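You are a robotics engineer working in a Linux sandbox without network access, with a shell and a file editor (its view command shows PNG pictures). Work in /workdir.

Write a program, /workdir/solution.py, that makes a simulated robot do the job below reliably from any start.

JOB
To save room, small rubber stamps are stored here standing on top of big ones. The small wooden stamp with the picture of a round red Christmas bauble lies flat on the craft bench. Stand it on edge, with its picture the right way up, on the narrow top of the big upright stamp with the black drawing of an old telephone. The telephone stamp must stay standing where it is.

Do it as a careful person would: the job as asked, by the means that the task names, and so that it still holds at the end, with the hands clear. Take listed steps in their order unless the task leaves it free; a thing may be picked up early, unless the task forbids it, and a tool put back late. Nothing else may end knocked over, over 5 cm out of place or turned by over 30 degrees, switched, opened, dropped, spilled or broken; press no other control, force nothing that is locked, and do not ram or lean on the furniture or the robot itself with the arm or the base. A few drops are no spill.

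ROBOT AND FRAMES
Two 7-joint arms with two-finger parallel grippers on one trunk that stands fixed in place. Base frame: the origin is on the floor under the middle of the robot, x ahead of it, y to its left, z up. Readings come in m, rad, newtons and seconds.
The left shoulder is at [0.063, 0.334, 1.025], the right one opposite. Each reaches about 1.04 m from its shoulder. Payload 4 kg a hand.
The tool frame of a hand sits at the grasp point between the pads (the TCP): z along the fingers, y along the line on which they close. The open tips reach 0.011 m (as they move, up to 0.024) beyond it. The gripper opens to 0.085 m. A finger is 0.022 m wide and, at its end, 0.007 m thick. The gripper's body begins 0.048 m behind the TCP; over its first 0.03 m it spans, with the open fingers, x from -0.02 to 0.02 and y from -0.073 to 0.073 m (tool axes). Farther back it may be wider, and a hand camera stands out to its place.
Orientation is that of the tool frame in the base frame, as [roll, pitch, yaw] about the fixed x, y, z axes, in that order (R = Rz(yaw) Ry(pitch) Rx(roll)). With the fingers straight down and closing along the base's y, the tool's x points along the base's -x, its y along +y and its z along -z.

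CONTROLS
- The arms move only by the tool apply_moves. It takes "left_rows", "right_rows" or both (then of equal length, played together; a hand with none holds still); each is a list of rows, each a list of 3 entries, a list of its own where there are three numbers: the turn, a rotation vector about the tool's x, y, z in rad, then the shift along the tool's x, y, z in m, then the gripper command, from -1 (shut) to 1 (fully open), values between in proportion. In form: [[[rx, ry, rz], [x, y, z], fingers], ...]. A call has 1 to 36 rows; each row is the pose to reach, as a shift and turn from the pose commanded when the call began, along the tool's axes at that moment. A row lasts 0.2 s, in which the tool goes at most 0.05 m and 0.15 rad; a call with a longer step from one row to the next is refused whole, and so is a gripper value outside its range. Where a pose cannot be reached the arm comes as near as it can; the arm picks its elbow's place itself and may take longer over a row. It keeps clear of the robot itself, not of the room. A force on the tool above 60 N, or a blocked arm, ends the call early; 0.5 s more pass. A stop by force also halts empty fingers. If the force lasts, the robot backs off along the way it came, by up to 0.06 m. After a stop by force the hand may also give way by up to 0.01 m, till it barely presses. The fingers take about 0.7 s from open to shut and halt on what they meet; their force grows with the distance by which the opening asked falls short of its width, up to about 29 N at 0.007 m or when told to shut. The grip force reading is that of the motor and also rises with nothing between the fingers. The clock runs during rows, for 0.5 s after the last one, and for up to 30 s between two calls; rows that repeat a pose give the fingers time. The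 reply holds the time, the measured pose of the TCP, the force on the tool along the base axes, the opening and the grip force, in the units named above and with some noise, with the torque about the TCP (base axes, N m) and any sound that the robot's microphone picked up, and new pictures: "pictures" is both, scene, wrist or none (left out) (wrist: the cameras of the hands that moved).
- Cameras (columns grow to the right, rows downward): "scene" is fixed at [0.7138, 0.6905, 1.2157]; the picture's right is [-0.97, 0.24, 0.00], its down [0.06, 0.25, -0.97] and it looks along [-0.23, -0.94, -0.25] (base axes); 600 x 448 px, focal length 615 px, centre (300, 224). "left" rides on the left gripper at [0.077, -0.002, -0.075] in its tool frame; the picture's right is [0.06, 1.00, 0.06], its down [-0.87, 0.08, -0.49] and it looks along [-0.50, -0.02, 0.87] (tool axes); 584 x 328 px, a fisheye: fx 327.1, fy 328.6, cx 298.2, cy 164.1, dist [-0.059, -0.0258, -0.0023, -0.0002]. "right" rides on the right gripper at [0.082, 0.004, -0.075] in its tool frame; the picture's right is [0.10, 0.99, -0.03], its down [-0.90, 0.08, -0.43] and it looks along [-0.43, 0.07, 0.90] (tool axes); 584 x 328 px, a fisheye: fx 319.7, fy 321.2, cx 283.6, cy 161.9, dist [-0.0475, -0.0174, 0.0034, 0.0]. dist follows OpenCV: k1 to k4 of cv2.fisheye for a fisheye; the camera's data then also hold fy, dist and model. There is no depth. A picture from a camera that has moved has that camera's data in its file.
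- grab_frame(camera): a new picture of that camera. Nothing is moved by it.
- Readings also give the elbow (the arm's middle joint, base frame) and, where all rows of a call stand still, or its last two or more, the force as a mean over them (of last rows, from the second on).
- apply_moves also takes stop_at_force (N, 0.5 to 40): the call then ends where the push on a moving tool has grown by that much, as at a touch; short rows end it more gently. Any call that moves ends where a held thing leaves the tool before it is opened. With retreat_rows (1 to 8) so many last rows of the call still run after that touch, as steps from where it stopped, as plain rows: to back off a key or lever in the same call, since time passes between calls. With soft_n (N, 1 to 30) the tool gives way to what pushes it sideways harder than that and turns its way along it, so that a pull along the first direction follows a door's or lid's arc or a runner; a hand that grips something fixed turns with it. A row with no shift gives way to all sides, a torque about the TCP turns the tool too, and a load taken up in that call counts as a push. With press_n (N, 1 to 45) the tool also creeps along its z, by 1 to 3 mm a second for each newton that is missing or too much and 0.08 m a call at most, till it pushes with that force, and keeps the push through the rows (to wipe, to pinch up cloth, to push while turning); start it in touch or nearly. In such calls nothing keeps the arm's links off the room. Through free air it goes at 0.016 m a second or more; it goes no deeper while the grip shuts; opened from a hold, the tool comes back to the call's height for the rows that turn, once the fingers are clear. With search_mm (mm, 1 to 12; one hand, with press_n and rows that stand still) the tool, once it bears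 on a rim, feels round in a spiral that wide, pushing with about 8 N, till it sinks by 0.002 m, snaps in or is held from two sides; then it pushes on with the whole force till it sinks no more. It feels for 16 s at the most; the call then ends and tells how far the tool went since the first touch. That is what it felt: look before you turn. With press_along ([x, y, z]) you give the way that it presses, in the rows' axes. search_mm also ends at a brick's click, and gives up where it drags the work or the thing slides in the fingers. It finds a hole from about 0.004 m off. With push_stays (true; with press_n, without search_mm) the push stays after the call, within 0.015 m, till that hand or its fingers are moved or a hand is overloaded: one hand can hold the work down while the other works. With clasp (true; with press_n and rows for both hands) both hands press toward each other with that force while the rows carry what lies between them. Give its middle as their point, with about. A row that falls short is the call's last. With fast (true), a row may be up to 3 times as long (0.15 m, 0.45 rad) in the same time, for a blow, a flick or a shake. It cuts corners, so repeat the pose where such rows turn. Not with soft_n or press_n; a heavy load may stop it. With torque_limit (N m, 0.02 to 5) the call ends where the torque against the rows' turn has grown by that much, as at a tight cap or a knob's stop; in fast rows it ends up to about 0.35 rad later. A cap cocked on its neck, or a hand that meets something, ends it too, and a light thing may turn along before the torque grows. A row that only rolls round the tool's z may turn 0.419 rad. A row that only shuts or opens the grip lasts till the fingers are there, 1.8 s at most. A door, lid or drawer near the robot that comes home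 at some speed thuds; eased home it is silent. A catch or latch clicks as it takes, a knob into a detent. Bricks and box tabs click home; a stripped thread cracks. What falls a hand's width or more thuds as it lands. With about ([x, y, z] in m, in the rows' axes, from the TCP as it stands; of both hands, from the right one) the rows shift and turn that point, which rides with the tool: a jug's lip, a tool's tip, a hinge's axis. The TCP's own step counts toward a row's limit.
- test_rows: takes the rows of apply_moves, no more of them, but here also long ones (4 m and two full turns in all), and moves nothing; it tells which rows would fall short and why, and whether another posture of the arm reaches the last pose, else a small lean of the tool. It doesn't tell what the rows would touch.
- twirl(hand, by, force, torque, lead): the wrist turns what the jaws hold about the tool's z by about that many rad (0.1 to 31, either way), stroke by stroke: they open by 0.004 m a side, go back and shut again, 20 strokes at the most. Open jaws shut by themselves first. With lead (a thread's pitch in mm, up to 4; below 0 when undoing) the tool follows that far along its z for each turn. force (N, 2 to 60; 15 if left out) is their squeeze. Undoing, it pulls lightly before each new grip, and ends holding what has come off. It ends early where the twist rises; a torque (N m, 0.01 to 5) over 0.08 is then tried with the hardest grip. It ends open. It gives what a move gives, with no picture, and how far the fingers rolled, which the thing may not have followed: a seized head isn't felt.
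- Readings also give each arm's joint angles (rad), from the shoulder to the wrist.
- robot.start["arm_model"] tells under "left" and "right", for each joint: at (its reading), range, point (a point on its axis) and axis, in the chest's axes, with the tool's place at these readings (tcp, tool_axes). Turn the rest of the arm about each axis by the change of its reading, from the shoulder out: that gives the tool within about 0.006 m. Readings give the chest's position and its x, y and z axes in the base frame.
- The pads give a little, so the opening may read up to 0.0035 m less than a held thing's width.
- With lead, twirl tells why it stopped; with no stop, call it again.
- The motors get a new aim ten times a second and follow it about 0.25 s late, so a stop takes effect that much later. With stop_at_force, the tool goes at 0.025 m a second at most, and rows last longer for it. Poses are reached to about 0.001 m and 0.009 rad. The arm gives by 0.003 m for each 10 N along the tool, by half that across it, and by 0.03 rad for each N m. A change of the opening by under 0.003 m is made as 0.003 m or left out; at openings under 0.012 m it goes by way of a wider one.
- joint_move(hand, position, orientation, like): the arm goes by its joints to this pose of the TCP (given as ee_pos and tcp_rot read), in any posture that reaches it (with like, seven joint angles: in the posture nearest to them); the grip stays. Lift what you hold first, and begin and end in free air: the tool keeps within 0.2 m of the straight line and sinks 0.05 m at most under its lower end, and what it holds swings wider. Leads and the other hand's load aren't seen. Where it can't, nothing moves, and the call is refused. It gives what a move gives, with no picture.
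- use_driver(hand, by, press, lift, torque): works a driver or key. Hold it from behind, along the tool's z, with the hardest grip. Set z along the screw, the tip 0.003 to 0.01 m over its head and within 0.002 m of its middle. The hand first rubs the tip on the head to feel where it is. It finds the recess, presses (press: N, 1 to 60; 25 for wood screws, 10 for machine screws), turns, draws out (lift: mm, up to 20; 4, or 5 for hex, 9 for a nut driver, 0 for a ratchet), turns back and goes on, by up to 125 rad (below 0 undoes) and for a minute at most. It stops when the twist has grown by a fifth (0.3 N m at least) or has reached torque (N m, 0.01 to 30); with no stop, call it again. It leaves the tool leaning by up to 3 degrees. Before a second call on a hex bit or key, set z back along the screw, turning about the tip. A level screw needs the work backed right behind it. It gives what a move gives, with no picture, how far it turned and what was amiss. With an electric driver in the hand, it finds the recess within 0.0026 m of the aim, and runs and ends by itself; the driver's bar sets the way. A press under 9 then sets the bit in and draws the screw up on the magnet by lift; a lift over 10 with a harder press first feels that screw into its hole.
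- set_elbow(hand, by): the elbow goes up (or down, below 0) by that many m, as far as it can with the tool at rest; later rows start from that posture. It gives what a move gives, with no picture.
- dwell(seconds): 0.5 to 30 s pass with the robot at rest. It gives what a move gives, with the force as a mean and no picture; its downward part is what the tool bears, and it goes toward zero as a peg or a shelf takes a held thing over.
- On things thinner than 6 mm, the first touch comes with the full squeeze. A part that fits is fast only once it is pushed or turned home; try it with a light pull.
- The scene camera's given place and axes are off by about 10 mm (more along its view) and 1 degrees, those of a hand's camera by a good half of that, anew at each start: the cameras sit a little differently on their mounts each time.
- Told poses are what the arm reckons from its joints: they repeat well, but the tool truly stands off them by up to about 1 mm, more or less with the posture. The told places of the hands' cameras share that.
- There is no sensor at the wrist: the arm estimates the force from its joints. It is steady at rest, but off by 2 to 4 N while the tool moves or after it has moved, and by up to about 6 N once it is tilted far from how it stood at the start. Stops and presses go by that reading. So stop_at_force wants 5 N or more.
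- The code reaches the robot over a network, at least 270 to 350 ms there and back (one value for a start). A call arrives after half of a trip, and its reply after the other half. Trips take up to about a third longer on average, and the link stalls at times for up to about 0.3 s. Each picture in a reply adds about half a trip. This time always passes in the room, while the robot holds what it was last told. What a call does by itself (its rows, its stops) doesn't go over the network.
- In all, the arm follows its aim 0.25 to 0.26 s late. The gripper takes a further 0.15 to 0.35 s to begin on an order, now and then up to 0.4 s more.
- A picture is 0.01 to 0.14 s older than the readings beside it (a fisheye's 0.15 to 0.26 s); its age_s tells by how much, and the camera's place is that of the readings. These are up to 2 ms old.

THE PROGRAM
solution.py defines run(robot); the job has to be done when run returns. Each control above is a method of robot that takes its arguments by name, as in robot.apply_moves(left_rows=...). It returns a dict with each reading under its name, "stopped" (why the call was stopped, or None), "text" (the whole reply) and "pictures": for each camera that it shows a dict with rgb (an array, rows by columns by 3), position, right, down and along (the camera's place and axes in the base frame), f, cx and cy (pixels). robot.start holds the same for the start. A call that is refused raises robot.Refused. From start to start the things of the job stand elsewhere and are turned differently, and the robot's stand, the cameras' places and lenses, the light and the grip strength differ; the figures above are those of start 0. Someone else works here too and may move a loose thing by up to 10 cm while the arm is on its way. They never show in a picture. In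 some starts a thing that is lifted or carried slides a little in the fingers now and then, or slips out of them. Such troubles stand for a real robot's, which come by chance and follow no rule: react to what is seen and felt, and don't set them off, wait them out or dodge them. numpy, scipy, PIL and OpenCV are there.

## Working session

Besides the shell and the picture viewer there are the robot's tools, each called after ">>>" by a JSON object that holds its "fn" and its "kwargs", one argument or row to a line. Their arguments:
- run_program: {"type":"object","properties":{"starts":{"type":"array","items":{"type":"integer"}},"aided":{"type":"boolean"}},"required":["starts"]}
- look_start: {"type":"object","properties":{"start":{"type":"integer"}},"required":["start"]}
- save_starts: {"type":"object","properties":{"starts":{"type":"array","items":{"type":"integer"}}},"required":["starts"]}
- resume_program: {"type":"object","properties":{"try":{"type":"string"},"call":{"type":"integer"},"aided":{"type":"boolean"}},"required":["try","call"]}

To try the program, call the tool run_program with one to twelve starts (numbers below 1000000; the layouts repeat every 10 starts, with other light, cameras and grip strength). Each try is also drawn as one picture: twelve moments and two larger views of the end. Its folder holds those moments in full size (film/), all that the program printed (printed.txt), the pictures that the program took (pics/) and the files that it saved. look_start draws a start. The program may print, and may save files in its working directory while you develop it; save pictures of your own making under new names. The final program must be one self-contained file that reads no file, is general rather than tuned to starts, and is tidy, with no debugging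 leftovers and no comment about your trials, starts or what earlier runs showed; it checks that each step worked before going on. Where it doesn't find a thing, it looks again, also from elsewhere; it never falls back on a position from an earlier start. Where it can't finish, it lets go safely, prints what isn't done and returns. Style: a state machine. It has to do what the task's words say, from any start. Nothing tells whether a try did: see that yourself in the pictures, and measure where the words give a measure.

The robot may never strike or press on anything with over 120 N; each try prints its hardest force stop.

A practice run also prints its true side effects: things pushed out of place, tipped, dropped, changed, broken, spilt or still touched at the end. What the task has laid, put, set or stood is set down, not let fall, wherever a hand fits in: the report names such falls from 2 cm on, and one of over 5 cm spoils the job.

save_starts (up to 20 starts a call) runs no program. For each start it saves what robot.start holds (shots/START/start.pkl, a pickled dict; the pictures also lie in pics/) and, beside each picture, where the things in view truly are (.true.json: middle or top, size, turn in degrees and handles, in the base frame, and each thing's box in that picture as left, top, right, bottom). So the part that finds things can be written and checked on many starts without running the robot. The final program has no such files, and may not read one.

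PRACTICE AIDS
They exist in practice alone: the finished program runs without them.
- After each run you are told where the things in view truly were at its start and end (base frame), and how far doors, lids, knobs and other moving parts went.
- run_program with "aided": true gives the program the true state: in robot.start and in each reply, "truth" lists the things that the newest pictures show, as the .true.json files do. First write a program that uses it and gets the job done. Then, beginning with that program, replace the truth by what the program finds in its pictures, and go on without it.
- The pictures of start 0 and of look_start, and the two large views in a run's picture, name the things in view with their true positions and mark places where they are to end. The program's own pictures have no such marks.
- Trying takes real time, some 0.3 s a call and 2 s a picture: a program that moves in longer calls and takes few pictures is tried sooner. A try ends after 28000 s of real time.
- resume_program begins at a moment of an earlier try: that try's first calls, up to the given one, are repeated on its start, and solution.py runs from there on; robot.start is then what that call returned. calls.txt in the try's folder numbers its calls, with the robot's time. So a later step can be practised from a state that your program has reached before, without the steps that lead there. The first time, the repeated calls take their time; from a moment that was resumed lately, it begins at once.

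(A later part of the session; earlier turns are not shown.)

>>> {"fn": "run_program", "kwargs": {
  "starts": [0],
  "aided": true
}}

```text
start 0: the program ran to its end; ended at 38 s after 17 calls; force stops 0; side effects: none; picture: runs/002_start0/film.png
truly, at the start (base frame, m): bauble stamp middle [0.754, -0.077, 0.875], turned -80.0 degrees; telephone stamp middle [0.718, 0.132, 0.906], turned 31.0 degrees
truly, at the end (base frame, m): bauble stamp middle [0.754, -0.077, 0.875], turned -80.0 degrees; telephone stamp middle [0.718, 0.132, 0.906], turned 31.0 degrees; ink pad middle [0.872, 0.03, 0.871], turned -108.0 degrees; greeting stamp middle [0.862, 0.171, 0.875], turned -115.0 degrees; leaf stamp middle [0.845, 0.311, 0.875], turned -123.0 degrees; snowflake stamp middle [0.977, 0.117, 0.875], turned -94.0 degrees; star stamp middle [0.952, 0.22, 0.875], turned -57.0 degrees; ink pad lid middle [0.984, -0.023, 0.869], turned -49.0 degrees; blank card middle [0.909, -0.208, 0.864], turned -101.0 degrees
, 3.2, 0.0] None 27.1
right [-0.0001  0.0001 -0.0006] [-0.003 -0.     0.002] [0.604, 1.299, -1.279, 1.21, -0.777, -1.829, 1.293] [1.5, 3.6, -0.4] None 31.4
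right [ 0.1079  0.3727 -0.1299] [ 0.114 -0.514 -0.083] [0.41, 1.164, -1.368, 1.506, -0.951, -1.864, 1.25] [3.2, 3.2, -1.4] None 33.0
left [-0.1455 -0.1727  0.0462] [1.000e-03 2.000e-03 1.562e+00] [0.592, 0.117, -0.009, 1.251, 0.002, 1.772, 2.55] [-1.3, 0.5, 0.3] None 34.0
left [-0.2656 -0.0228  0.0763] [-0.939  0.005  2.989] [0.592, 0.117, -0.01, 1.251, 0.002, 1.772, 2.55] [-1.4, 0.5, 0.3] None 35.0
left [-0.3169 -0.0203  0.158 ] [ 0.836  0.14  -2.659] [0.583, 0.119, -0.003, 1.255, -0.007, 1.763, 2.536] [0.9, 1.3, -0.9] None 36.2
left [-0.3157 -0.0824  0.2012] [ 1.235  0.72  -1.776] [0.585, 0.119, -0.003, 1.255, -0.007, 1.763, 2.536] [0.9, 1.3, -0.9] None 37.4
{'stopped': None, 'text': 'left hand would fall short: row 1 (row 1: the arm would meet the other arm; short by 0.5 m and 0.0 rad; another posture of the arm reaches the last pose)', 'left hand would fall short': 'row 1 (row 1: the arm would meet the other arm; short by 0.5 m and 0.0 rad; another posture of the arm reaches the last pose)', 'truth': [{'name': 'bauble stamp', 'centre': [0.754, -0.077, 0.875], 'size': [0.052, 0.024, 0.056], 'yaw': -80.0, 'tilt': 90, 'foot_top_z': [0.863, 0.887]}, {'name': 'telephone stamp', 'centre': [0.718, 0.132, 0.906], 'size': [0.127, 0.024, 0.086], 'yaw': 31.0, 'tilt': 0, 'foot_top_z': [0.863, 0.949]}, {'name': 'ink pad', 'centre': [0.872, 0.03, 0.871], 'size': [0.1, 0.072, 0.016], 'yaw': -108.0, 'tilt': 0, 'foot_top_z': [0.863, 0.879]}, {'name': 'greeting stamp', 'centre': [0.862, 0.171, 0.875], 'size': [0.088, 0.024, 0.034], 'yaw': -115.0, 'tilt': 90, 'foot_top_z': [0.863, 0.887]}, {'name': 'leaf stamp', 'centre': [0.845, 0.311, 0.875], 'size': [0.056, 0.056, 0.024], 'yaw': -123.0, 'tilt': 180, 'foot_top_z': [0.863, 0.887]}, {'name': 'snowflake stamp', 'centre': [0.977, 0.117,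 0.875], 'size': [0.054, 0.024, 0.054], 'yaw': -94.0, 'tilt': 90, 'foot_top_z': [0.863, 0.887]}, {'name': 'star stamp', 'centre': [0.952, 0.22, 0.875], 'size': [0.042, 0.024, 0.042], 'yaw': -57.0, 'tilt': 90, 'foot_top_z': [0.863, 0.887]}, {'name': 'ink pad lid', 'centre': [0.984, -0.023, 0.869], 'size': [0.1, 0.072, 0.013], 'yaw': -49.0, 'tilt': 0, 'foot_top_z': [0.863, 0.876]}, {'name': 'blank card', 'centre': [0.909, -0.208, 0.864], 'size': [0.14, 0.108, 0.002], 'yaw': -101.0, 'tilt': 0, 'foot_top_z': [0.863, 0.865]}], 'pictures': {}}
```

```bash
cd /workdir; ls runs/002_start0 runs/002_start0/pics; cut -c1-600 runs/002_start0/printed.txt | head -60; cat runs/002_start0/calls.txt | cut -c1-200
```

```text
runs/002_start0:
calls.txt
film
film.png
log.pkl
pics
printed.txt
solution.py

runs/002_start0/pics:
000_left.json
000_left.png
000_right.json
000_right.png
000_scene.json
000_scene.png
002_right.json
002_right.png
003_right.json
003_right.png
004_right.json
004_right.png
006_right.json
006_right.png
007_right.json
007_right.png
009_right.json
009_right.png
010_right.json
010_right.png
012_right.json
012_right.png
013_right.json
013_right.png
015_right.json
015_right.png
019_left.json
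019_left.png
020_left.json
020_left.png
021_left.json
021_left.png
[{'name': 'bauble stamp', 'centre': [0.754, -0.077, 0.875], 'size': [0.052, 0.024, 0.056], 'yaw': -80.0, 'tilt': 90, 'foot_top_z': [0.863, 0.887]}, {'name': 'telephone stamp', 'centre': [0.718, 0.132, 0.906], 'size': [0.127, 0.024, 0.086], 'yaw': 31.0, 'tilt': 0, 'foot_top_z': [0.863, 0.949]}]
right [-0.0332  0.0389 -0.0144] [-0.004  0.008 -0.599] [-0.525, 0.892, -1.965, 1.281, 0.949, 2.049, 3.06] [1.2, 0.6, 0.3] None 2.5
right [-0.153  -0.1098  0.0144] [ 0.651  0.351 -2.085] [-0.52, 0.892, -1.962, 1.281, 0.951, 2.047, 3.065] [1.2, 1.7, -0.7] None 3.5
t: 3.5
left_ee_pos: [0.3542, 0.1263, 1.1961]
left_tcp_rot: [3.142, 0.002, -3.142]
left_force: [0.6, -0.5, -1.3]
left_wrist_torque: [-0.17, -0.08, 0.07]
left_gripper_width: 0.0851
left_grip_force: 0.1
left_joint angles: [0.595, 0.119, -0.009, 1.251, 0.002, 1.772, 2.538]
left_elbow: [0.104, 0.307, 1.4429]
right_ee_pos: [0.467, -0.2598, 1.1344]
right_tcp_rot: [-3.14, 0.005, -2.163]
right_force: [1.2, 1.7, -0.7]
right_wrist_torque: [-0.34, 0.07, -0.06]
right_gripper_width: 0.0851
right_grip_force: 0.1
right_joint angles: [-0.52, 0.892, -1.962, 1.281, 0.951, 2.047, 3.065]
right_elbow: [0.334, -0.5031, 1.294]
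right hand out of reach, approached as far as the arm can: row 1 (row 1: joint 6, 7 at its end (1 is at the shoulder); short by 0.01 m and 0.105 rad)
right joints allow a turn about the tool's z of: [6.283, 0.0]
chest position: [-0.0, 0.0001, 1.0248]
chest axes: [[1.0, 0.0, 0.0], [0.0, 1.0, 0.0], [0.0, 0.0, 1.0]]
right [-0.2396 -0.1691  0.1477] [ 0.716  0.27  -2.324] [-0.522, 0.892, -1.963, 1.292, 0.955, 2.042, 3.067] [1.4, 0.5, -1.1] None 4.7
right [-0.2461 -0.1687  0.2051] [ 0.715  0.259 -2.313] [-0.506, 0.904, -1.977, 1.3, 0.976, 2.053, 3.056] [0.9, 0.5, -0.3] None 5.9
right [-0.214  -0.1588  0.2134] [ 1.297  0.492 -2.075] [-0.504, 0.908, -1.979, 1.314, 0.984, 2.044, 3.065] [-0.4, 0.1, -0.4] None 7.1
right [ 0.0003 -0.0012  0.0002] [0.002 0.002 0.002] [-0.658, 1.244, -1.232, 1.532, 0.398, 0.337, 0.935] [2.5, 1.6, 0.8] None 13.9
right [0.0001 0.0007 0.0001] [-0.     0.005  0.001] [0.714, 1.079, -0.264, 1.016, -1.82, -1.401, 1.094] [2.2, 1.1, -1.0] None 18.4
right [-0.0007 -0.0001  0.0005] [ 0.003 -0.005  0.   ] [-0.178, 0.609, -0.979, 1.497, -2.084, -0.777, 2.262] [0.6, 1.1, -1.9] None 21.7
right [ 0.0004  0.     -0.0002] [-0.    -0.    -0.001] [0.178, 0.693, -0.848, 1.501, -1.735, -0.595, 1.963] [1.6, 3.5, -2.8] None 24.3
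right [-0.0001 -0.0003 -0.0004] [ 0.    -0.001 -0.005] [-0.298, 1.063, -0.97, 1.48, -0.906, 0.346, 1.979] [2.2, 3.2, 0.0] None 27.1
right [-0.0001  0.0001 -0.0006] [-0.003 -0.     0.002] [0.604, 1.299, -1.279, 1.21, -0.777, -1.829, 1.293] [1.5, 3.6, -0.4] None 31.4
right [ 0.1079  0.3727 -0.1299] [ 0.114 -0.514 -0.083] [0.41, 1.164, -1.368, 1.506, -0.951, -1.864, 1.25] [3.2, 3.2, -1.4] None 33.0
left [-0.1455 -0.1727  0.0462] [1.000e-03 2.000e-03 1.562e+00] [0.592, 0.117, -0.009, 1.251, 0.002, 1.772, 2.55] [-1.3, 0.5, 0.3] None 34.0
left [-0.2656 -0.0228  0.0763] [-0.939  0.005  2.989] [0.592, 0.117, -0.01, 1.251, 0.002, 1.772, 2.55] [-1.4, 0.5, 0.3] None 35.0
left [-0.3169 -0.0203  0.158 ] [ 0.836  0.14  -2.659] [0.583, 0.119, -0.003, 1.255, -0.007, 1.763, 2.536] [0.9, 1.3, -0.9] None 36.2
left [-0.3157 -0.0824  0.2012] [ 1.235  0.72  -1.776] [0.585, 0.119, -0.003, 1.255, -0.007, 1.763, 2.536] [0.9, 1.3, -0.9] None 37.4
{'stopped': None, 'text': 'left hand would fall short: row 1 (row 1: the arm would meet the other arm; short by 0.5 m and 0.0 rad; another posture of the arm reaches the last pose)', 'left hand would fall short': 'row 1 (row 1: the arm would meet the other arm; short by 0.5 m and 0.0 rad; another posture of the arm reaches the last pose)', 'truth': [{'name': 'bauble stamp', 'centre': [0.754, -0.077, 0.875], 'size': [0.052, 0.024, 0.056], 'yaw': -80.0, 'tilt': 90, 'foot_top_z': [0.863, 0.887]}, {'name': 'telephone stamp', 'centre': [0.718, 0.132, 0.906], 'size': [0.127, 0.024, 0.086], 'yaw': 31
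1 2.5 s apply_moves
2 3.5 s apply_moves
3 4.7 s apply_moves
4 5.9 s apply_moves
5 7.1 s apply_moves
6 13.9 s apply_moves
7 18.4 s apply_moves
8 21.7 s apply_moves
9 24.3 s apply_moves
10 27.1 s apply_moves
11 31.4 s apply_moves
12 33.0 s apply_moves
13 34.0 s apply_moves
14 35.0 s apply_moves
15 36.2 s apply_moves
16 37.4 s apply_moves
17 37.9 s test_rows
```

View /workdir/runs/002_start0/film.png

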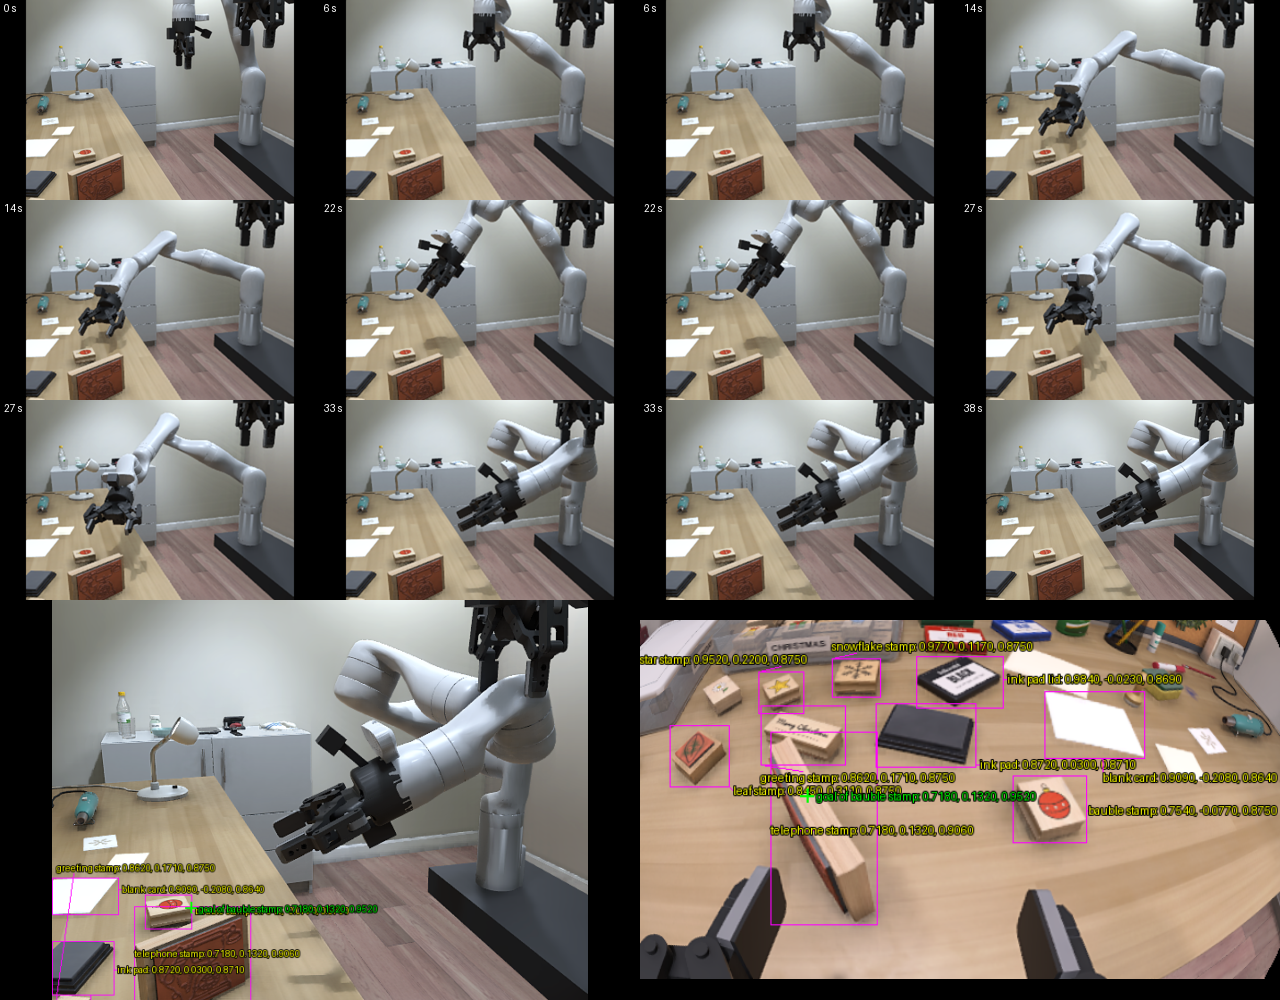

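```bash
cd /workdir; python3 -c "
import numpy as np,cv2
P='runs/002_start0/pics/'
ims=[cv2.imread(P+f'{n:03d}_right.png') for n in [7,9,10,12,13,15]]
m=np.vstack([np.hstack(ims[i*2:i*2+2]) for i in range(3)])
cv2.imwrite('m1.png',cv2.resize(m,None,fx=1.5,fy=1.5,interpolation=cv2.INTER_CUBIC))
"
```

```text
(no output)
```

View /workdir/m1.png

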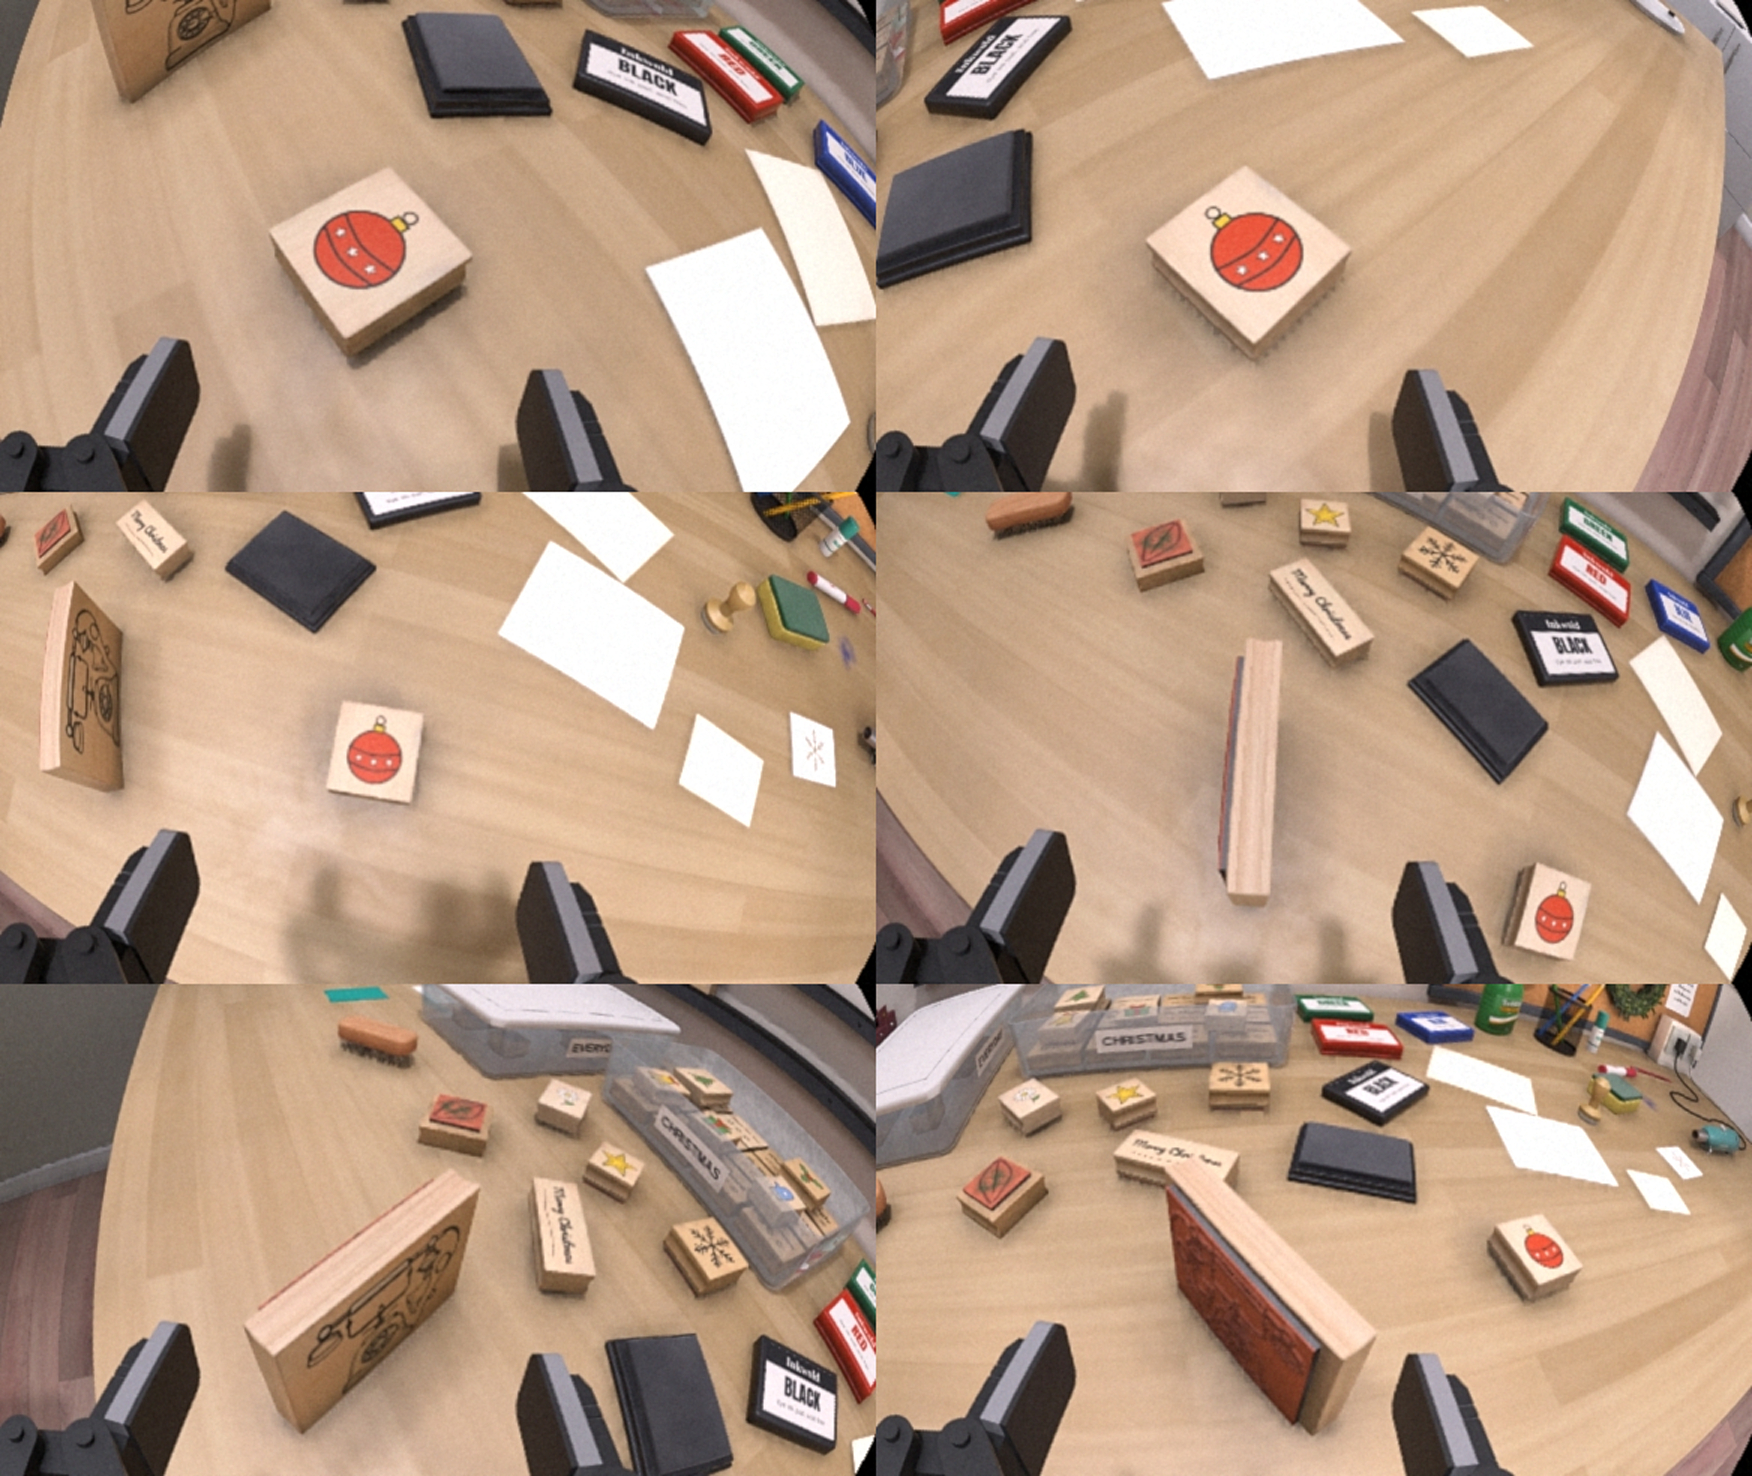

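```bash
mkdir -p /workdir/dev; cd /workdir/dev; cat > k0.py <<'EOF'
import pickle,numpy as np
from scipy.spatial.transform import Rotation as Rot
np.set_printoptions(precision=4,suppress=True)
d=pickle.load(open('../shots/0/start.pkl','rb'))
for h in ['left','right']:
    m=d['arm_model'][h]
    R=np.eye(3);t=np.zeros(3)
    for q,p,a in zip(m['at'],m['point'],m['axis']):
        p=np.array(p);a=np.array(a)
        print(R@p+t,R@a)
        Q=Rot.from_rotvec(-q*a).as_matrix()
        t=R@(p-Q@p)+t;R=R@Q
    print(R@m['tcp']+t);print(R@np.array(m['tool_axes']).T)
for s in range(20):
    d=pickle.load(open(f'../shots/{s}/start.pkl','rb'))
    o=[]
    for h in ['left','right']:
        R=Rot.from_euler('xyz',d[h+'_tcp_rot']).as_matrix();c=d['pictures'][h]
        o+=[R.T@(c['position']-d[h+'_ee_pos']),R.T@c['along'],c['f']]
    print(*o,d['right_joint angles'])
EOF
python3 k0.py
```

```text
[ 0.06    0.33   -0.1284] [ 0.  0. -1.]
[0.06   0.3354 0.    ] [0. 1. 0.]
[0.06   0.3417 0.2104] [0. 0. 1.]
[0.06   0.3354 0.4207] [ 0.  1. -0.]
[0.06   0.329  0.6291] [0. 0. 1.]
[0.06   0.3288 0.7351] [-0.0001  1.     -0.    ]
[0.06   0.3286 0.9026] [-0. -0.  1.]
[0.06   0.3286 1.0446]
[[-1.      0.0001 -0.    ]
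 [-0.0001 -1.     -0.    ]
 [-0.     -0.      1.    ]]
[ 0.06   -0.33   -0.1284] [0. 0. 1.]
[ 0.06   -0.3353  0.    ] [0.0001 1.     0.    ]
[ 0.06   -0.3417  0.2104] [-0.  0. -1.]
[ 0.06   -0.3353  0.4207] [ 0.0001  1.     -0.    ]
[ 0.06   -0.329   0.6292] [-0.0001 -0.     -1.    ]
[ 0.06   -0.3289  0.7351] [ 0.0001  1.     -0.    ]
[ 0.06   -0.3287  0.9026] [-0.0001  0.     -1.    ]
[ 0.06   -0.3287  1.0446]
[[-1.     -0.      0.0001]
 [ 0.     -1.     -0.    ]
 [ 0.0001 -0.      1.    ]]
[ 0.0778 -0.0027 -0.0764] [-0.4948 -0.0161  0.8689] 327.1 [ 0.0819  0.0034 -0.075 ] [-0.4254  0.0688  0.9024] 319.7 [-0.412, 0.29, -1.037, 1.447, 0.248, 1.545, 2.529]
[ 0.0757 -0.0021 -0.0747] [-0.4675  0.0584  0.882 ] 313.2 [ 0.0799 -0.0061 -0.0789] [-0.4054  0.0655  0.9118] 336.4 [-0.405, 0.223, -0.944, 1.353, 0.18, 1.655, 2.628]
[ 0.0825  0.0051 -0.0735] [-0.4516 -0.0448  0.8911] 322.9 [ 0.0837 -0.0032 -0.076 ] [-0.4205 -0.0594  0.9053] 331.0 [-0.852, 0.084, -0.031, 1.543, 0.003, 1.515, -2.321]
[ 0.0773  0.0002 -0.0786] [-0.4771  0.0409  0.8779] 318.8 [ 0.0799 -0.0024 -0.0788] [-0.4384  0.0384  0.898 ] 315.1 [-0.187, 0.316, -0.85, 1.408, 0.237, 1.522, 2.491]
[ 0.0777 -0.0021 -0.0786] [-0.4867  0.0318  0.873 ] 333.8 [ 0.0763  0.0061 -0.0788] [-0.4935  0.0489  0.8684] 327.9 [-0.539, 0.08, 0.157, 1.504, -0.012, 1.557, -2.445]
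[ 0.0801 -0.0004 -0.08  ] [-0.4015  0.0371  0.9151] 321.9 [ 0.0849  0.0018 -0.0781] [-0.4098  0.0367  0.9115] 321.4 [-0.168, 0.297, -0.789, 1.452, 0.209, 1.478, 2.524]
[ 0.0775 -0.0011 -0.0741] [-0.3912 -0.0527  0.9188] 317.1 [ 0.0813 -0.0019 -0.0776] [-0.3593 -0.0119  0.9331] 319.0 [0.464, -0.047, 0.003, 1.424, 0.0, 1.763, 2.681]
[ 0.0763 -0.0006 -0.0753] [-0.4948  0.0317  0.8684] 327.3 [ 0.0804  0.0009 -0.0736] [-0.4882 -0.059   0.8708] 314.5 [0.045, 0.328, -0.618, 1.353, 0.188, 1.518, 2.494]
[ 0.0805 -0.0006 -0.0755] [-0.3699  0.016   0.929 ] 344.3 [ 0.0764 -0.0029 -0.0747] [-0.3833  0.0494  0.9222] 333.3 [-0.698, 0.6, -1.484, 1.405, 0.6, 1.658, 2.429]
[ 0.0783 -0.0065 -0.0806] [-0.429   0.0318  0.9028] 335.1 [ 0.0781 -0.0056 -0.0763] [-0.3777 -0.0328  0.9254] 327.1 [-0.883, 0.391, -1.621, 1.468, 0.393, 1.684, 2.447]
[ 0.0834  0.0007 -0.0783] [-0.4934  0.0225  0.8695] 322.6 [ 0.079   0.0057 -0.079 ] [-0.5055  0.0017  0.8628] 335.0 [0.271, 0.136, -0.405, 1.4, 0.054, 1.616, 2.471]
[ 0.0781  0.0022 -0.0801] [-0.4604 -0.0511  0.8863] 321.7 [ 0.0839 -0.0037 -0.0756] [-0.4575 -0.0026  0.8892] 323.1 [-0.368, 0.204, -0.883, 1.299, 0.159, 1.71, 2.662]
[ 0.077  -0.0063 -0.0772] [-0.3868  0.0031  0.9221] 322.1 [ 0.0785 -0.001  -0.0765] [-0.4085 -0.0027  0.9127] 337.2 [-0.504, 0.199, -1.007, 1.302, 0.169, 1.73, 2.674]
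[ 0.0816 -0.0048 -0.0741] [-0.3674 -0.0179  0.9299] 347.4 [ 0.0813 -0.0037 -0.0745] [-0.427  -0.0255  0.9039] 308.3 [0.552, 0.073, -0.024, 1.395, 0.002, 1.672, 2.567]
[ 0.0836 -0.0034 -0.0758] [-0.4747 -0.0713  0.8773] 301.5 [ 0.0833  0.001  -0.0789] [-0.4245  0.003   0.9055] 309.5 [-0.075, 0.096, 0.689, 1.337, -0.059, 1.731, -2.388]
[ 0.0796 -0.0017 -0.0785] [-0.3667 -0.029   0.9299] 307.5 [ 0.0839  0.0021 -0.0751] [-0.4439  0.059   0.8941] 317.0 [0.284, 0.038, -0.264, 1.41, 0.01, 1.695, 2.595]
[ 0.0779  0.0052 -0.0742] [-0.4212 -0.0177  0.9067] 321.0 [ 0.08   -0.0039 -0.0751] [-0.4236 -0.0575  0.9041] 315.7 [0.44, -0.021, -0.044, 1.435, 0.0, 1.728, 2.658]
[ 0.0795  0.0051 -0.079 ] [-0.4474 -0.0061  0.8943] 322.0 [ 0.0774 -0.0051 -0.0758] [-0.4415  0.0621  0.8951] 326.0 [0.22, 0.358, -0.443, 1.351, 0.152, 1.466, 2.487]
[ 0.0771 -0.0022 -0.0754] [-0.3869  0.0238  0.9218] 322.8 [ 0.0812  0.0052 -0.0798] [-0.425   0.0238  0.9049] 325.9 [2.217, -0.419, 1.447, 1.546, 0.417, 1.644, 2.393]
[ 0.0788 -0.0056 -0.0777] [-0.406  -0.0367  0.9132] 330.9 [ 0.0766  0.0009 -0.0752] [-0.4209 -0.0136  0.9071] 330.0 [-0.867, 0.379, -1.576, 1.504, 0.38, 1.635, 2.457]
```

```bash
cd /workdir/dev; cat > a_head.py <<'EOF'
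"""Stands the small bauble stamp, picture upright, on the narrow top of the telephone stamp."""
from dataclasses import dataclass

import cv2
import numpy as np
from scipy import ndimage
from scipy.optimize import least_squares
from scipy.spatial.transform import Rotation

UP = np.array([0.0, 0.0, 1.0])


def turn(vector):
    return Rotation.from_rotvec(vector).as_matrix()


def rotvec(matrix):
    return Rotation.from_matrix(matrix).as_rotvec()


def norm(v):
    return np.linalg.norm(v, axis=-1)


def unit(v):
    return v / np.maximum(norm(v), 1e-12)[..., None]


@dataclass
class Pose:
    p: np.ndarray
    R: np.ndarray

    def __matmul__(self, other):
        return Pose(self.p + self.R @ other.p, self.R @ other.R)

    def inverse(self):
        return Pose(-self.R.T @ self.p, self.R.T)

    def shifted(self, by):
        return Pose(self.p + by, self.R)

    def nudged(self, step):
        """Shifted by step[:3] and turned by step[3:6], both in its own axes."""
        return self @ Pose(step[:3], turn(step[3:6]))

    def outward(self, points):
        return points @ self.R.T + self.p

    def inward(self, points):
        return (points - self.p) @ self.R

    def angle_to(self, other):
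        return norm(rotvec(self.R.T @ other.R))

    def toward(self, other, part):
        return Pose(self.p + part * (other.p - self.p), self.R @ turn(part * rotvec(self.R.T @ other.R)))
EOF
cat > b_kin.py <<'EOF'
from a_head import *  #DEV


# ---------------------------------------------------------------------------------------------
# Arm geometry
# ---------------------------------------------------------------------------------------------

class Kinematics:
    """Shoulder-elbow-wrist model of one arm, taken from the robot's own description."""

    def __init__(self, start, side):
        model = start["arm_model"][side]
        chest = Pose(np.array(start["chest position"]), np.array(start["chest axes"]).T)
        undo, points, axes = Pose(np.zeros(3), np.eye(3)), [], []
        for at, point, axis in zip(model["at"], np.array(model["point"]), np.array(model["axis"])):
            points.append(undo.outward(point))
            axes.append(undo.R @ axis)
            back = turn(-at * axis)
            undo = undo @ Pose(point - back @ point, back)
        self.shoulder = chest.outward(np.append(points[0][:2], points[1][2]))
        self.upper = points[3][2] - points[1][2]
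        self.fore = points[5][2] - points[3][2]
        self.hand = undo.outward(np.array(model["tcp"]))[2] - points[5][2]
        self.stretched_tool = undo.R @ np.array(model["tool_axes"]).T
        self.signs = np.round(np.sum(axes, axis=1))
        self.low, self.high = np.array(model["range"]).T
        self.reach = self.upper + self.fore - 0.008
        self.outside = np.sign(self.shoulder[1])

    def slack(self, p, R):
        """How much farther the wrist could be from the shoulder."""
        return self.reach - norm(p - self.hand * R[..., 2] - self.shoulder)

    def within_reach(self, pose, spare=0.015):
        """The pose, drawn level toward the shoulder as far as reaching it takes."""
        wrist = pose.p - self.hand * pose.R[:, 2] - self.shoulder
        allowed = np.sqrt(max((self.reach - spare) ** 2 - wrist[2] ** 2, 0.01))
        excess = max(norm(wrist[:2]) - allowed, 0.0)
        return pose.shifted(np.append(-excess * unit(wrist[:2]), 0.0))

    def joints(self, poses, swivel, flipped):
        """Joint angles along a path, with the elbow swung outward from its top by swivel."""
        R = np.array([pose.R for pose in poses])
        wrist = np.array([pose.p for pose in poses]) - self.hand * R[:, :, 2] - self.shoulder
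        line = unit(wrist)
        span = np.minimum(norm(wrist), self.upper + self.fore - 1e-4)[:, None]
        along = (self.upper ** 2 - self.fore ** 2 + span ** 2) / (2 * span)
        top = unit(UP - line * line[:, 2:])
        lean = np.cos(swivel) * top + np.sin(swivel) * self.outside * np.cross(top, line)
        elbow = along * line + np.sqrt(np.maximum(self.upper ** 2 - along ** 2, 0)) * lean
        upper, fore = unit(elbow), unit(span * line - elbow)
        hinge = unit(np.cross(upper, fore))
        upper_frame = np.stack([np.cross(hinge, upper), hinge, upper], axis=2)
        fore_frame = np.stack([np.cross(hinge, fore), hinge, fore], axis=2)
        in_wrist = fore_frame.transpose(0, 2, 1) @ R @ self.stretched_tool.T
        bend = np.arccos(np.clip(np.sum(upper * fore, axis=1), -1, 1))
        angles = [*self._zyz(upper_frame, 1), bend, *self._zyz(in_wrist, -1 if flipped else 1)]
        return np.unwrap(np.stack(angles, axis=1) * self.signs, axis=0)

    @staticmethod
    def _zyz(M, sign):
        return (np.arctan2(sign * M[:, 1, 2], sign * M[:, 0, 2]),
                sign * np.arccos(np.clip(M[:, 2, 2], -1, 1)),
                np.arctan2(sign * M[:, 2, 1], -sign * M[:, 2, 0]))

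    def postures(self, poses):
        """Postures at the first pose from which the path can be followed, as (cost, joints), best first."""
        found = []
        for swivel in np.radians([15, 35, 55, 70, 0, -20, -40]):
            for flipped in (False, True):
                q = self.joints(poses, swivel, flipped)
                margin = np.delete(np.minimum(q - self.low, self.high - q), 3, axis=1).min()
                jerk = np.abs(np.diff(q, axis=0)).max(initial=0)
                if margin > 0.12 and jerk < 0.9:
                    cost = max(0.6 - margin, 0) + max(jerk - 0.3, 0) + 0.2 * abs(swivel - 0.3) + 0.1 * flipped
                    found.append((cost, q[0]))
        return sorted(found, key=lambda entry: entry[0])
EOF
cat > x_collect.py <<'EOF'
import pickle
def tool(head,tilt):
    h=np.radians(head);t=np.radians(tilt)
    d=np.array([np.cos(h),np.sin(h),0]);z=d*np.sin(t)+np.array([0,0,-np.cos(t)])
    x=d*np.cos(t)+np.array([0,0,np.sin(t)])
    return np.column_stack([x,np.cross(z,x),z])
def run(robot):
    S={'r':robot.start}; log=[]
    K={h:Kinematics(robot.start,h) for h in ('left','right')}
    T={t['name']:t for t in robot.start['truth']}
    def pose(h): return Pose(np.array(S['r'][h+'_ee_pos']), Rotation.from_euler('xyz',S['r'][h+'_tcp_rot']).as_matrix())
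    def rep(h,P,r,tag):
        S['r']=r;Q=pose(h)
        for t in r['truth']:T[t['name']]=t
        print(tag,h,np.round(Q.p-P.p,4),round(Q.angle_to(P),3),r[h+'_joint angles'],r['stopped'],r['t'],[k for k in r if 'reach' in k])
    def jm(h,path):
        ps=K[h].postures(path); print('  like',np.round(ps[0][1],2),round(ps[0][0],2))
        P=path[0]
        try: rep(h,P,robot.joint_move(hand=h,position=list(P.p),orientation=list(Rotation.from_matrix(P.R).as_euler('xyz')),like=list(ps[0][1])),'jm')
        except robot.Refused as e: print('REFUSED',e); raise
    def move(h,P,tag,g=1):
        d=pose(h).inverse()@P; rv=rotvec(d.R)
        n=int(max(norm(rv)/.12,norm(d.p)/.035))+1
        rows=[[list(rv*k/n),list(d.p*k/n),g] for k in range(1,n+1)]
        rows+=[rows[-1]]*2
        r=robot.apply_moves(**{h+'_rows':rows},pictures='wrist'); rep(h,P,r,tag)
        log.append((tag,h,r))
    def look(h,c,head,tilt,dist):
        R=tool(head,tilt); cam=np.array([.08,0,-.075]); al=np.array([-.43,0,.9])
        return K[h].within_reach(Pose(np.array(c)-R@(cam+al*dist),R))
    def dense(ps): return [a.toward(b,t) for a,b in zip(ps,ps[1:]) for t in np.linspace(0,1,8)]
    park={h:Pose(np.array([.45,.5*K[h].outside,1.15]),tool(0,25)) for h in K}
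    jm('left',[park['left']])
    for h in ('right','left'):
        o=-K[h].outside
        ps=[look(h,[.72,-.25*o,.86],-15*o,40,.36),look(h,[.74,-.06*o,.86],20*o,25,.38),look(h,[.76,.08*o,.86],60*o,55,.38)]
        jm(h,dense(ps))
        for p in ps: move(h,p,'survey')
        for name,dz,dist in (('telephone stamp',.04,.2),('bauble stamp',.01,.22)):
            for dh,tilt in ((35,60),(0,35),(-35,60)):
                c=np.array(T[name]['centre'])+[0,0,dz]; d=c-K[h].shoulder; rad=np.degrees(np.arctan2(d[1],d[0]))
                P=look(h,c,rad+dh*o,tilt,dist); P.p[2]=max(P.p[2],1.0)
                if h=='right' or dz>.02: move(h,P,name[:3])
        jm(h,[park[h]])
    pickle.dump((robot.start,log),open('log.pkl','wb'))
EOF
cat > build.sh <<'EOF'
#!/bin/bash
cd /workdir/dev; cat "$@" | grep -v '#DEV$' > ../solution.py; python3 -m py_compile ../solution.py
EOF
chmod +x build.sh; ./build.sh a_head.py b_kin.py x_collect.py
```

```text
(no output)
```

>>> {"fn": "run_program", "kwargs": {
  "starts": [1,18],
  "aided": true
}}

```text
start 1: the program ran to its end; ended at 89 s after 20 calls; force stops 0; side effects: none; picture: runs/003_start1/film.png
truly, at the start (base frame, m): bauble stamp middle [0.705, -0.175, 0.862], turned -78.0 degrees; telephone stamp middle [0.687, 0.124, 0.893], turned -26.0 degrees
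truly, at the end (base frame, m): bauble stamp middle [0.705, -0.175, 0.862], turned -78.0 degrees; telephone stamp middle [0.687, 0.124, 0.893], turned -26.0 degrees; lamp head middle [0.557, -0.83, 1.044], turned to 0.0 degrees (shut -80.0, open 20.0)
truly, parts that move: lamp head turns from -80 (shut) to 20 (open) degrees: 0 at the start, 0 to 0 on the way, 0 at the end
  like [-2.11  0.16 -1.74  1.63 -0.01  1.13  0.41] 0.01
jm left [ 0.      0.0001 -0.0006] 0.005 [-1.911, 0.143, -1.482, 1.599, -0.049, 1.141, 0.469] None 6.7 []
  like [-0.16  0.31 -0.75  1.64  0.9   0.92 -1.22] 0.04
jm right [ 0.0003  0.0002 -0.    ] 0.004 [-0.103, 0.316, -0.679, 1.623, 0.885, 0.904, -1.201] None 18.8 []
survey right [0.0003 0.0001 0.0001] 0.004 [-0.105, 0.316, -0.679, 1.623, 0.885, 0.904, -1.201] None 20.2 []
survey right [ 0.0006 -0.0009 -0.    ] 0.008 [0.106, 0.763, -0.88, 0.71, 0.714, 1.419, -0.305] None 22.9 []
survey right [ 0.     -0.      0.0001] 0.004 [-0.572, 0.969, -1.443, 1.47, 0.654, 0.597, 0.377] None 25.9 []
tel right [-0.      0.0003 -0.0002] 0.001 [-0.379, 1.175, -1.379, 1.485, 0.724, 0.424, 0.497] None 28.1 []
tel right [-0.0002 -0.0002  0.0006] 0.007 [0.283, 0.702, -0.663, 1.244, 0.668, 0.756, -0.435] None 31.0 []
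tel right [ 0.0001 -0.0002  0.    ] 0.007 [1.414, 0.782, 0.674, 1.531, 0.937, 0.497, -1.775] None 34.1 []
bau right [-0.0005 -0.0002 -0.0006] 0.004 [0.478, 0.859, 1.274, 1.922, 1.309, -1.698, -0.956] None 38.3 []
bau right [0.0002 0.0004 0.    ] 0.005 [1.08, 0.953, 1.682, 1.749, 1.684, -1.216, -2.105] None 41.4 []
bau right [0.0001 0.     0.0001] 0.004 [1.524, 1.473, 1.962, 1.916, 1.717, -0.86, -3.047] None 44.2 []
  like [-2.11  0.16 -1.73  1.63 -0.01  1.13  0.41] 0.01
jm right [ 0.      0.0002 -0.0001] 0.006 [-1.946, 0.138, -1.508, 1.606, -0.061, 1.133, 0.487] None 57.6 []
  like [-0.15  0.31 -0.75  1.64  0.9   0.92 -1.22] 0.04
jm left [ 0.0004 -0.0002  0.0003] 0.005 [-0.122, 0.321, -0.703, 1.616, 0.885, 0.911, -1.196] None 63.5 []
survey left [-0.0006  0.0002 -0.    ] 0.009 [-0.112, 0.319, -0.695, 1.625, 0.901, 0.911, -1.22] None 65.0 []
survey left [-0.0003 -0.0002  0.0002] 0.002 [0.112, 0.761, -0.867, 0.709, 0.702, 1.417, -0.293] None 67.6 []
survey left [-0.0004  0.0002 -0.0003] 0.006 [-0.574, 0.967, -1.438, 1.471, 0.637, 0.592, 0.387] None 70.7 []
tel left [-0.     -0.0004 -0.0001] 0.006 [-0.941, 1.068, -1.415, 1.857, 0.744, 0.274, 0.424] None 73.1 []
tel left [0.0003 0.     0.0004] 0.009 [-0.115, 0.428, -0.611, 1.669, 0.538, 0.55, -0.447] None 76.0 []
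tel left [-0.0001  0.0006 -0.0001] 0.006 [1.332, 0.614, 0.75, 1.902, 1.232, 0.513, -2.131] None 79.3 []
  like [-2.11  0.16 -1.74  1.63 -0.01  1.13  0.41] 0.01
jm left [ 0.0001  0.0001 -0.0003] 0.002 [-1.927, 0.141, -1.494, 1.602, -0.052, 1.134, 0.475] None 88.8 []

start 18: the program ran to its end; ended at 85 s after 20 calls; force stops 0; side effects: none; picture: runs/003_start18/film.png
truly, at the start (base frame, m): bauble stamp middle [0.802, -0.168, 0.863], turned -110.0 degrees; telephone stamp middle [0.714, 0.05, 0.894], turned 81.0 degrees
truly, at the end (base frame, m): bauble stamp middle [0.802, -0.168, 0.863], turned -110.0 degrees; telephone stamp middle [0.714, 0.05, 0.894], turned 81.0 degrees; lamp head middle [0.722, -0.837, 1.044], turned to 0.0 degrees (shut -80.0, open 20.0)
truly, parts that move: lamp head turns from -80 (shut) to 20 (open) degrees: 0 at the start, 0 to 0 on the way, 0 at the end
  like [-2.11  0.16 -1.73  1.63 -0.01  1.13  0.41] 0.01
jm left [0.     0.0002 0.0002] 0.002 [-1.934, 0.14, -1.499, 1.602, -0.054, 1.134, 0.476] None 6.7 []
  like [-0.15  0.31 -0.75  1.64  0.9   0.92 -1.22] 0.04
jm right [-0.0006 -0.0002 -0.    ] 0.006 [-0.105, 0.314, -0.679, 1.625, 0.883, 0.902, -1.197] None 18.1 []
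survey right [ 0.0005  0.0001 -0.    ] 0.007 [-0.103, 0.318, -0.679, 1.616, 0.876, 0.908, -1.199] None 19.5 []
survey right [ 0.0002  0.0002 -0.0005] 0.001 [0.11, 0.761, -0.876, 0.714, 0.71, 1.415, -0.302] None 22.1 []
survey right [-0.0001 -0.0002  0.0007] 0.004 [-0.571, 0.962, -1.44, 1.47, 0.651, 0.597, 0.372] None 25.2 []
tel right [ 0.0002  0.0004 -0.0006] 0.0 [-0.517, 1.157, -1.381, 1.548, 0.726, 0.398, 0.483] None 27.2 []
tel right [ 0.0008 -0.0004  0.0007] 0.004 [0.176, 0.654, -0.639, 1.318, 0.648, 0.719, -0.442] None 30.0 []
tel right [-0.0005  0.0003 -0.0003] 0.007 [1.37, 0.761, 0.73, 1.6, 0.939, 0.461, -1.803] None 33.0 []
bau right [-0.0011 -0.0009  0.0003] 0.005 [0.387, 0.901, 1.096, 1.618, 1.257, -1.506, -1.147] None 36.9 []
bau right [-0.0001  0.0002  0.0002] 0.002 [0.871, 0.97, 1.464, 1.403, 1.752, -1.131, -2.33] None 39.8 []
bau right [ 0.0032 -0.0049  0.0004] 0.075 [1.278, 1.478, 1.95, 1.635, 1.635, -0.934, -3.06] None 42.4 ['right hand out of reach, approached as far as the arm can']
  like [-2.11  0.16 -1.74  1.63 -0.01  1.13  0.41] 0.01
jm right [0.0002 0.     0.0004] 0.002 [-1.927, 0.147, -1.499, 1.599, -0.047, 1.138, 0.468] None 54.0 []
  like [-0.15  0.31 -0.75  1.64  0.9   0.92 -1.22] 0.04
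jm left [ 0.0004  0.0001 -0.    ] 0.003 [-0.12, 0.323, -0.703, 1.618, 0.89, 0.915, -1.208] None 59.9 []
survey left [-0.0004 -0.0004 -0.    ] 0.003 [-0.12, 0.321, -0.703, 1.621, 0.89, 0.915, -1.21] None 61.3 []
survey left [-0.0006 -0.0002 -0.0003] 0.005 [0.113, 0.759, -0.867, 0.714, 0.709, 1.417, -0.298] None 64.0 []
survey left [-0.0004  0.0001 -0.0004] 0.003 [-0.576, 0.965, -1.438, 1.478, 0.648, 0.583, 0.377] None 67.0 []
tel left [ 0.0001 -0.      0.0003] 0.007 [-0.738, 1.115, -1.395, 1.693, 0.719, 0.344, 0.468] None 69.0 []
tel left [0.0007 0.0002 0.0005] 0.006 [0.016, 0.548, -0.623, 1.489, 0.606, 0.637, -0.461] None 71.8 []
tel left [ 0.0003 -0.0005 -0.0006] 0.007 [1.358, 0.712, 0.799, 1.747, 1.026, 0.44, -1.916] None 74.9 []
  like [-2.11  0.16 -1.73  1.63 -0.01  1.13  0.41] 0.01
jm left [ 0.0003 -0.0001 -0.0001] 0.004 [-1.918, 0.138, -1.485, 1.599, -0.054, 1.141, 0.475] None 84.8 []
```

```bash
cd /workdir/dev; sed -i '1a _F=open("dev.txt","w")\ndef print(*a): _F.write(" ".join(map(str,a))+"\\n"); _F.flush()' x_collect.py; sed -i 's/for dh,tilt in ((35,60),(0,35),(-35,60)):/for dh,tilt in ((35,60),(0,35),(-35,60))[::1 if dz>.02 else -1]:/' x_collect.py; ./build.sh a_head.py b_kin.py x_collect.py
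```

```text
(no output)
```

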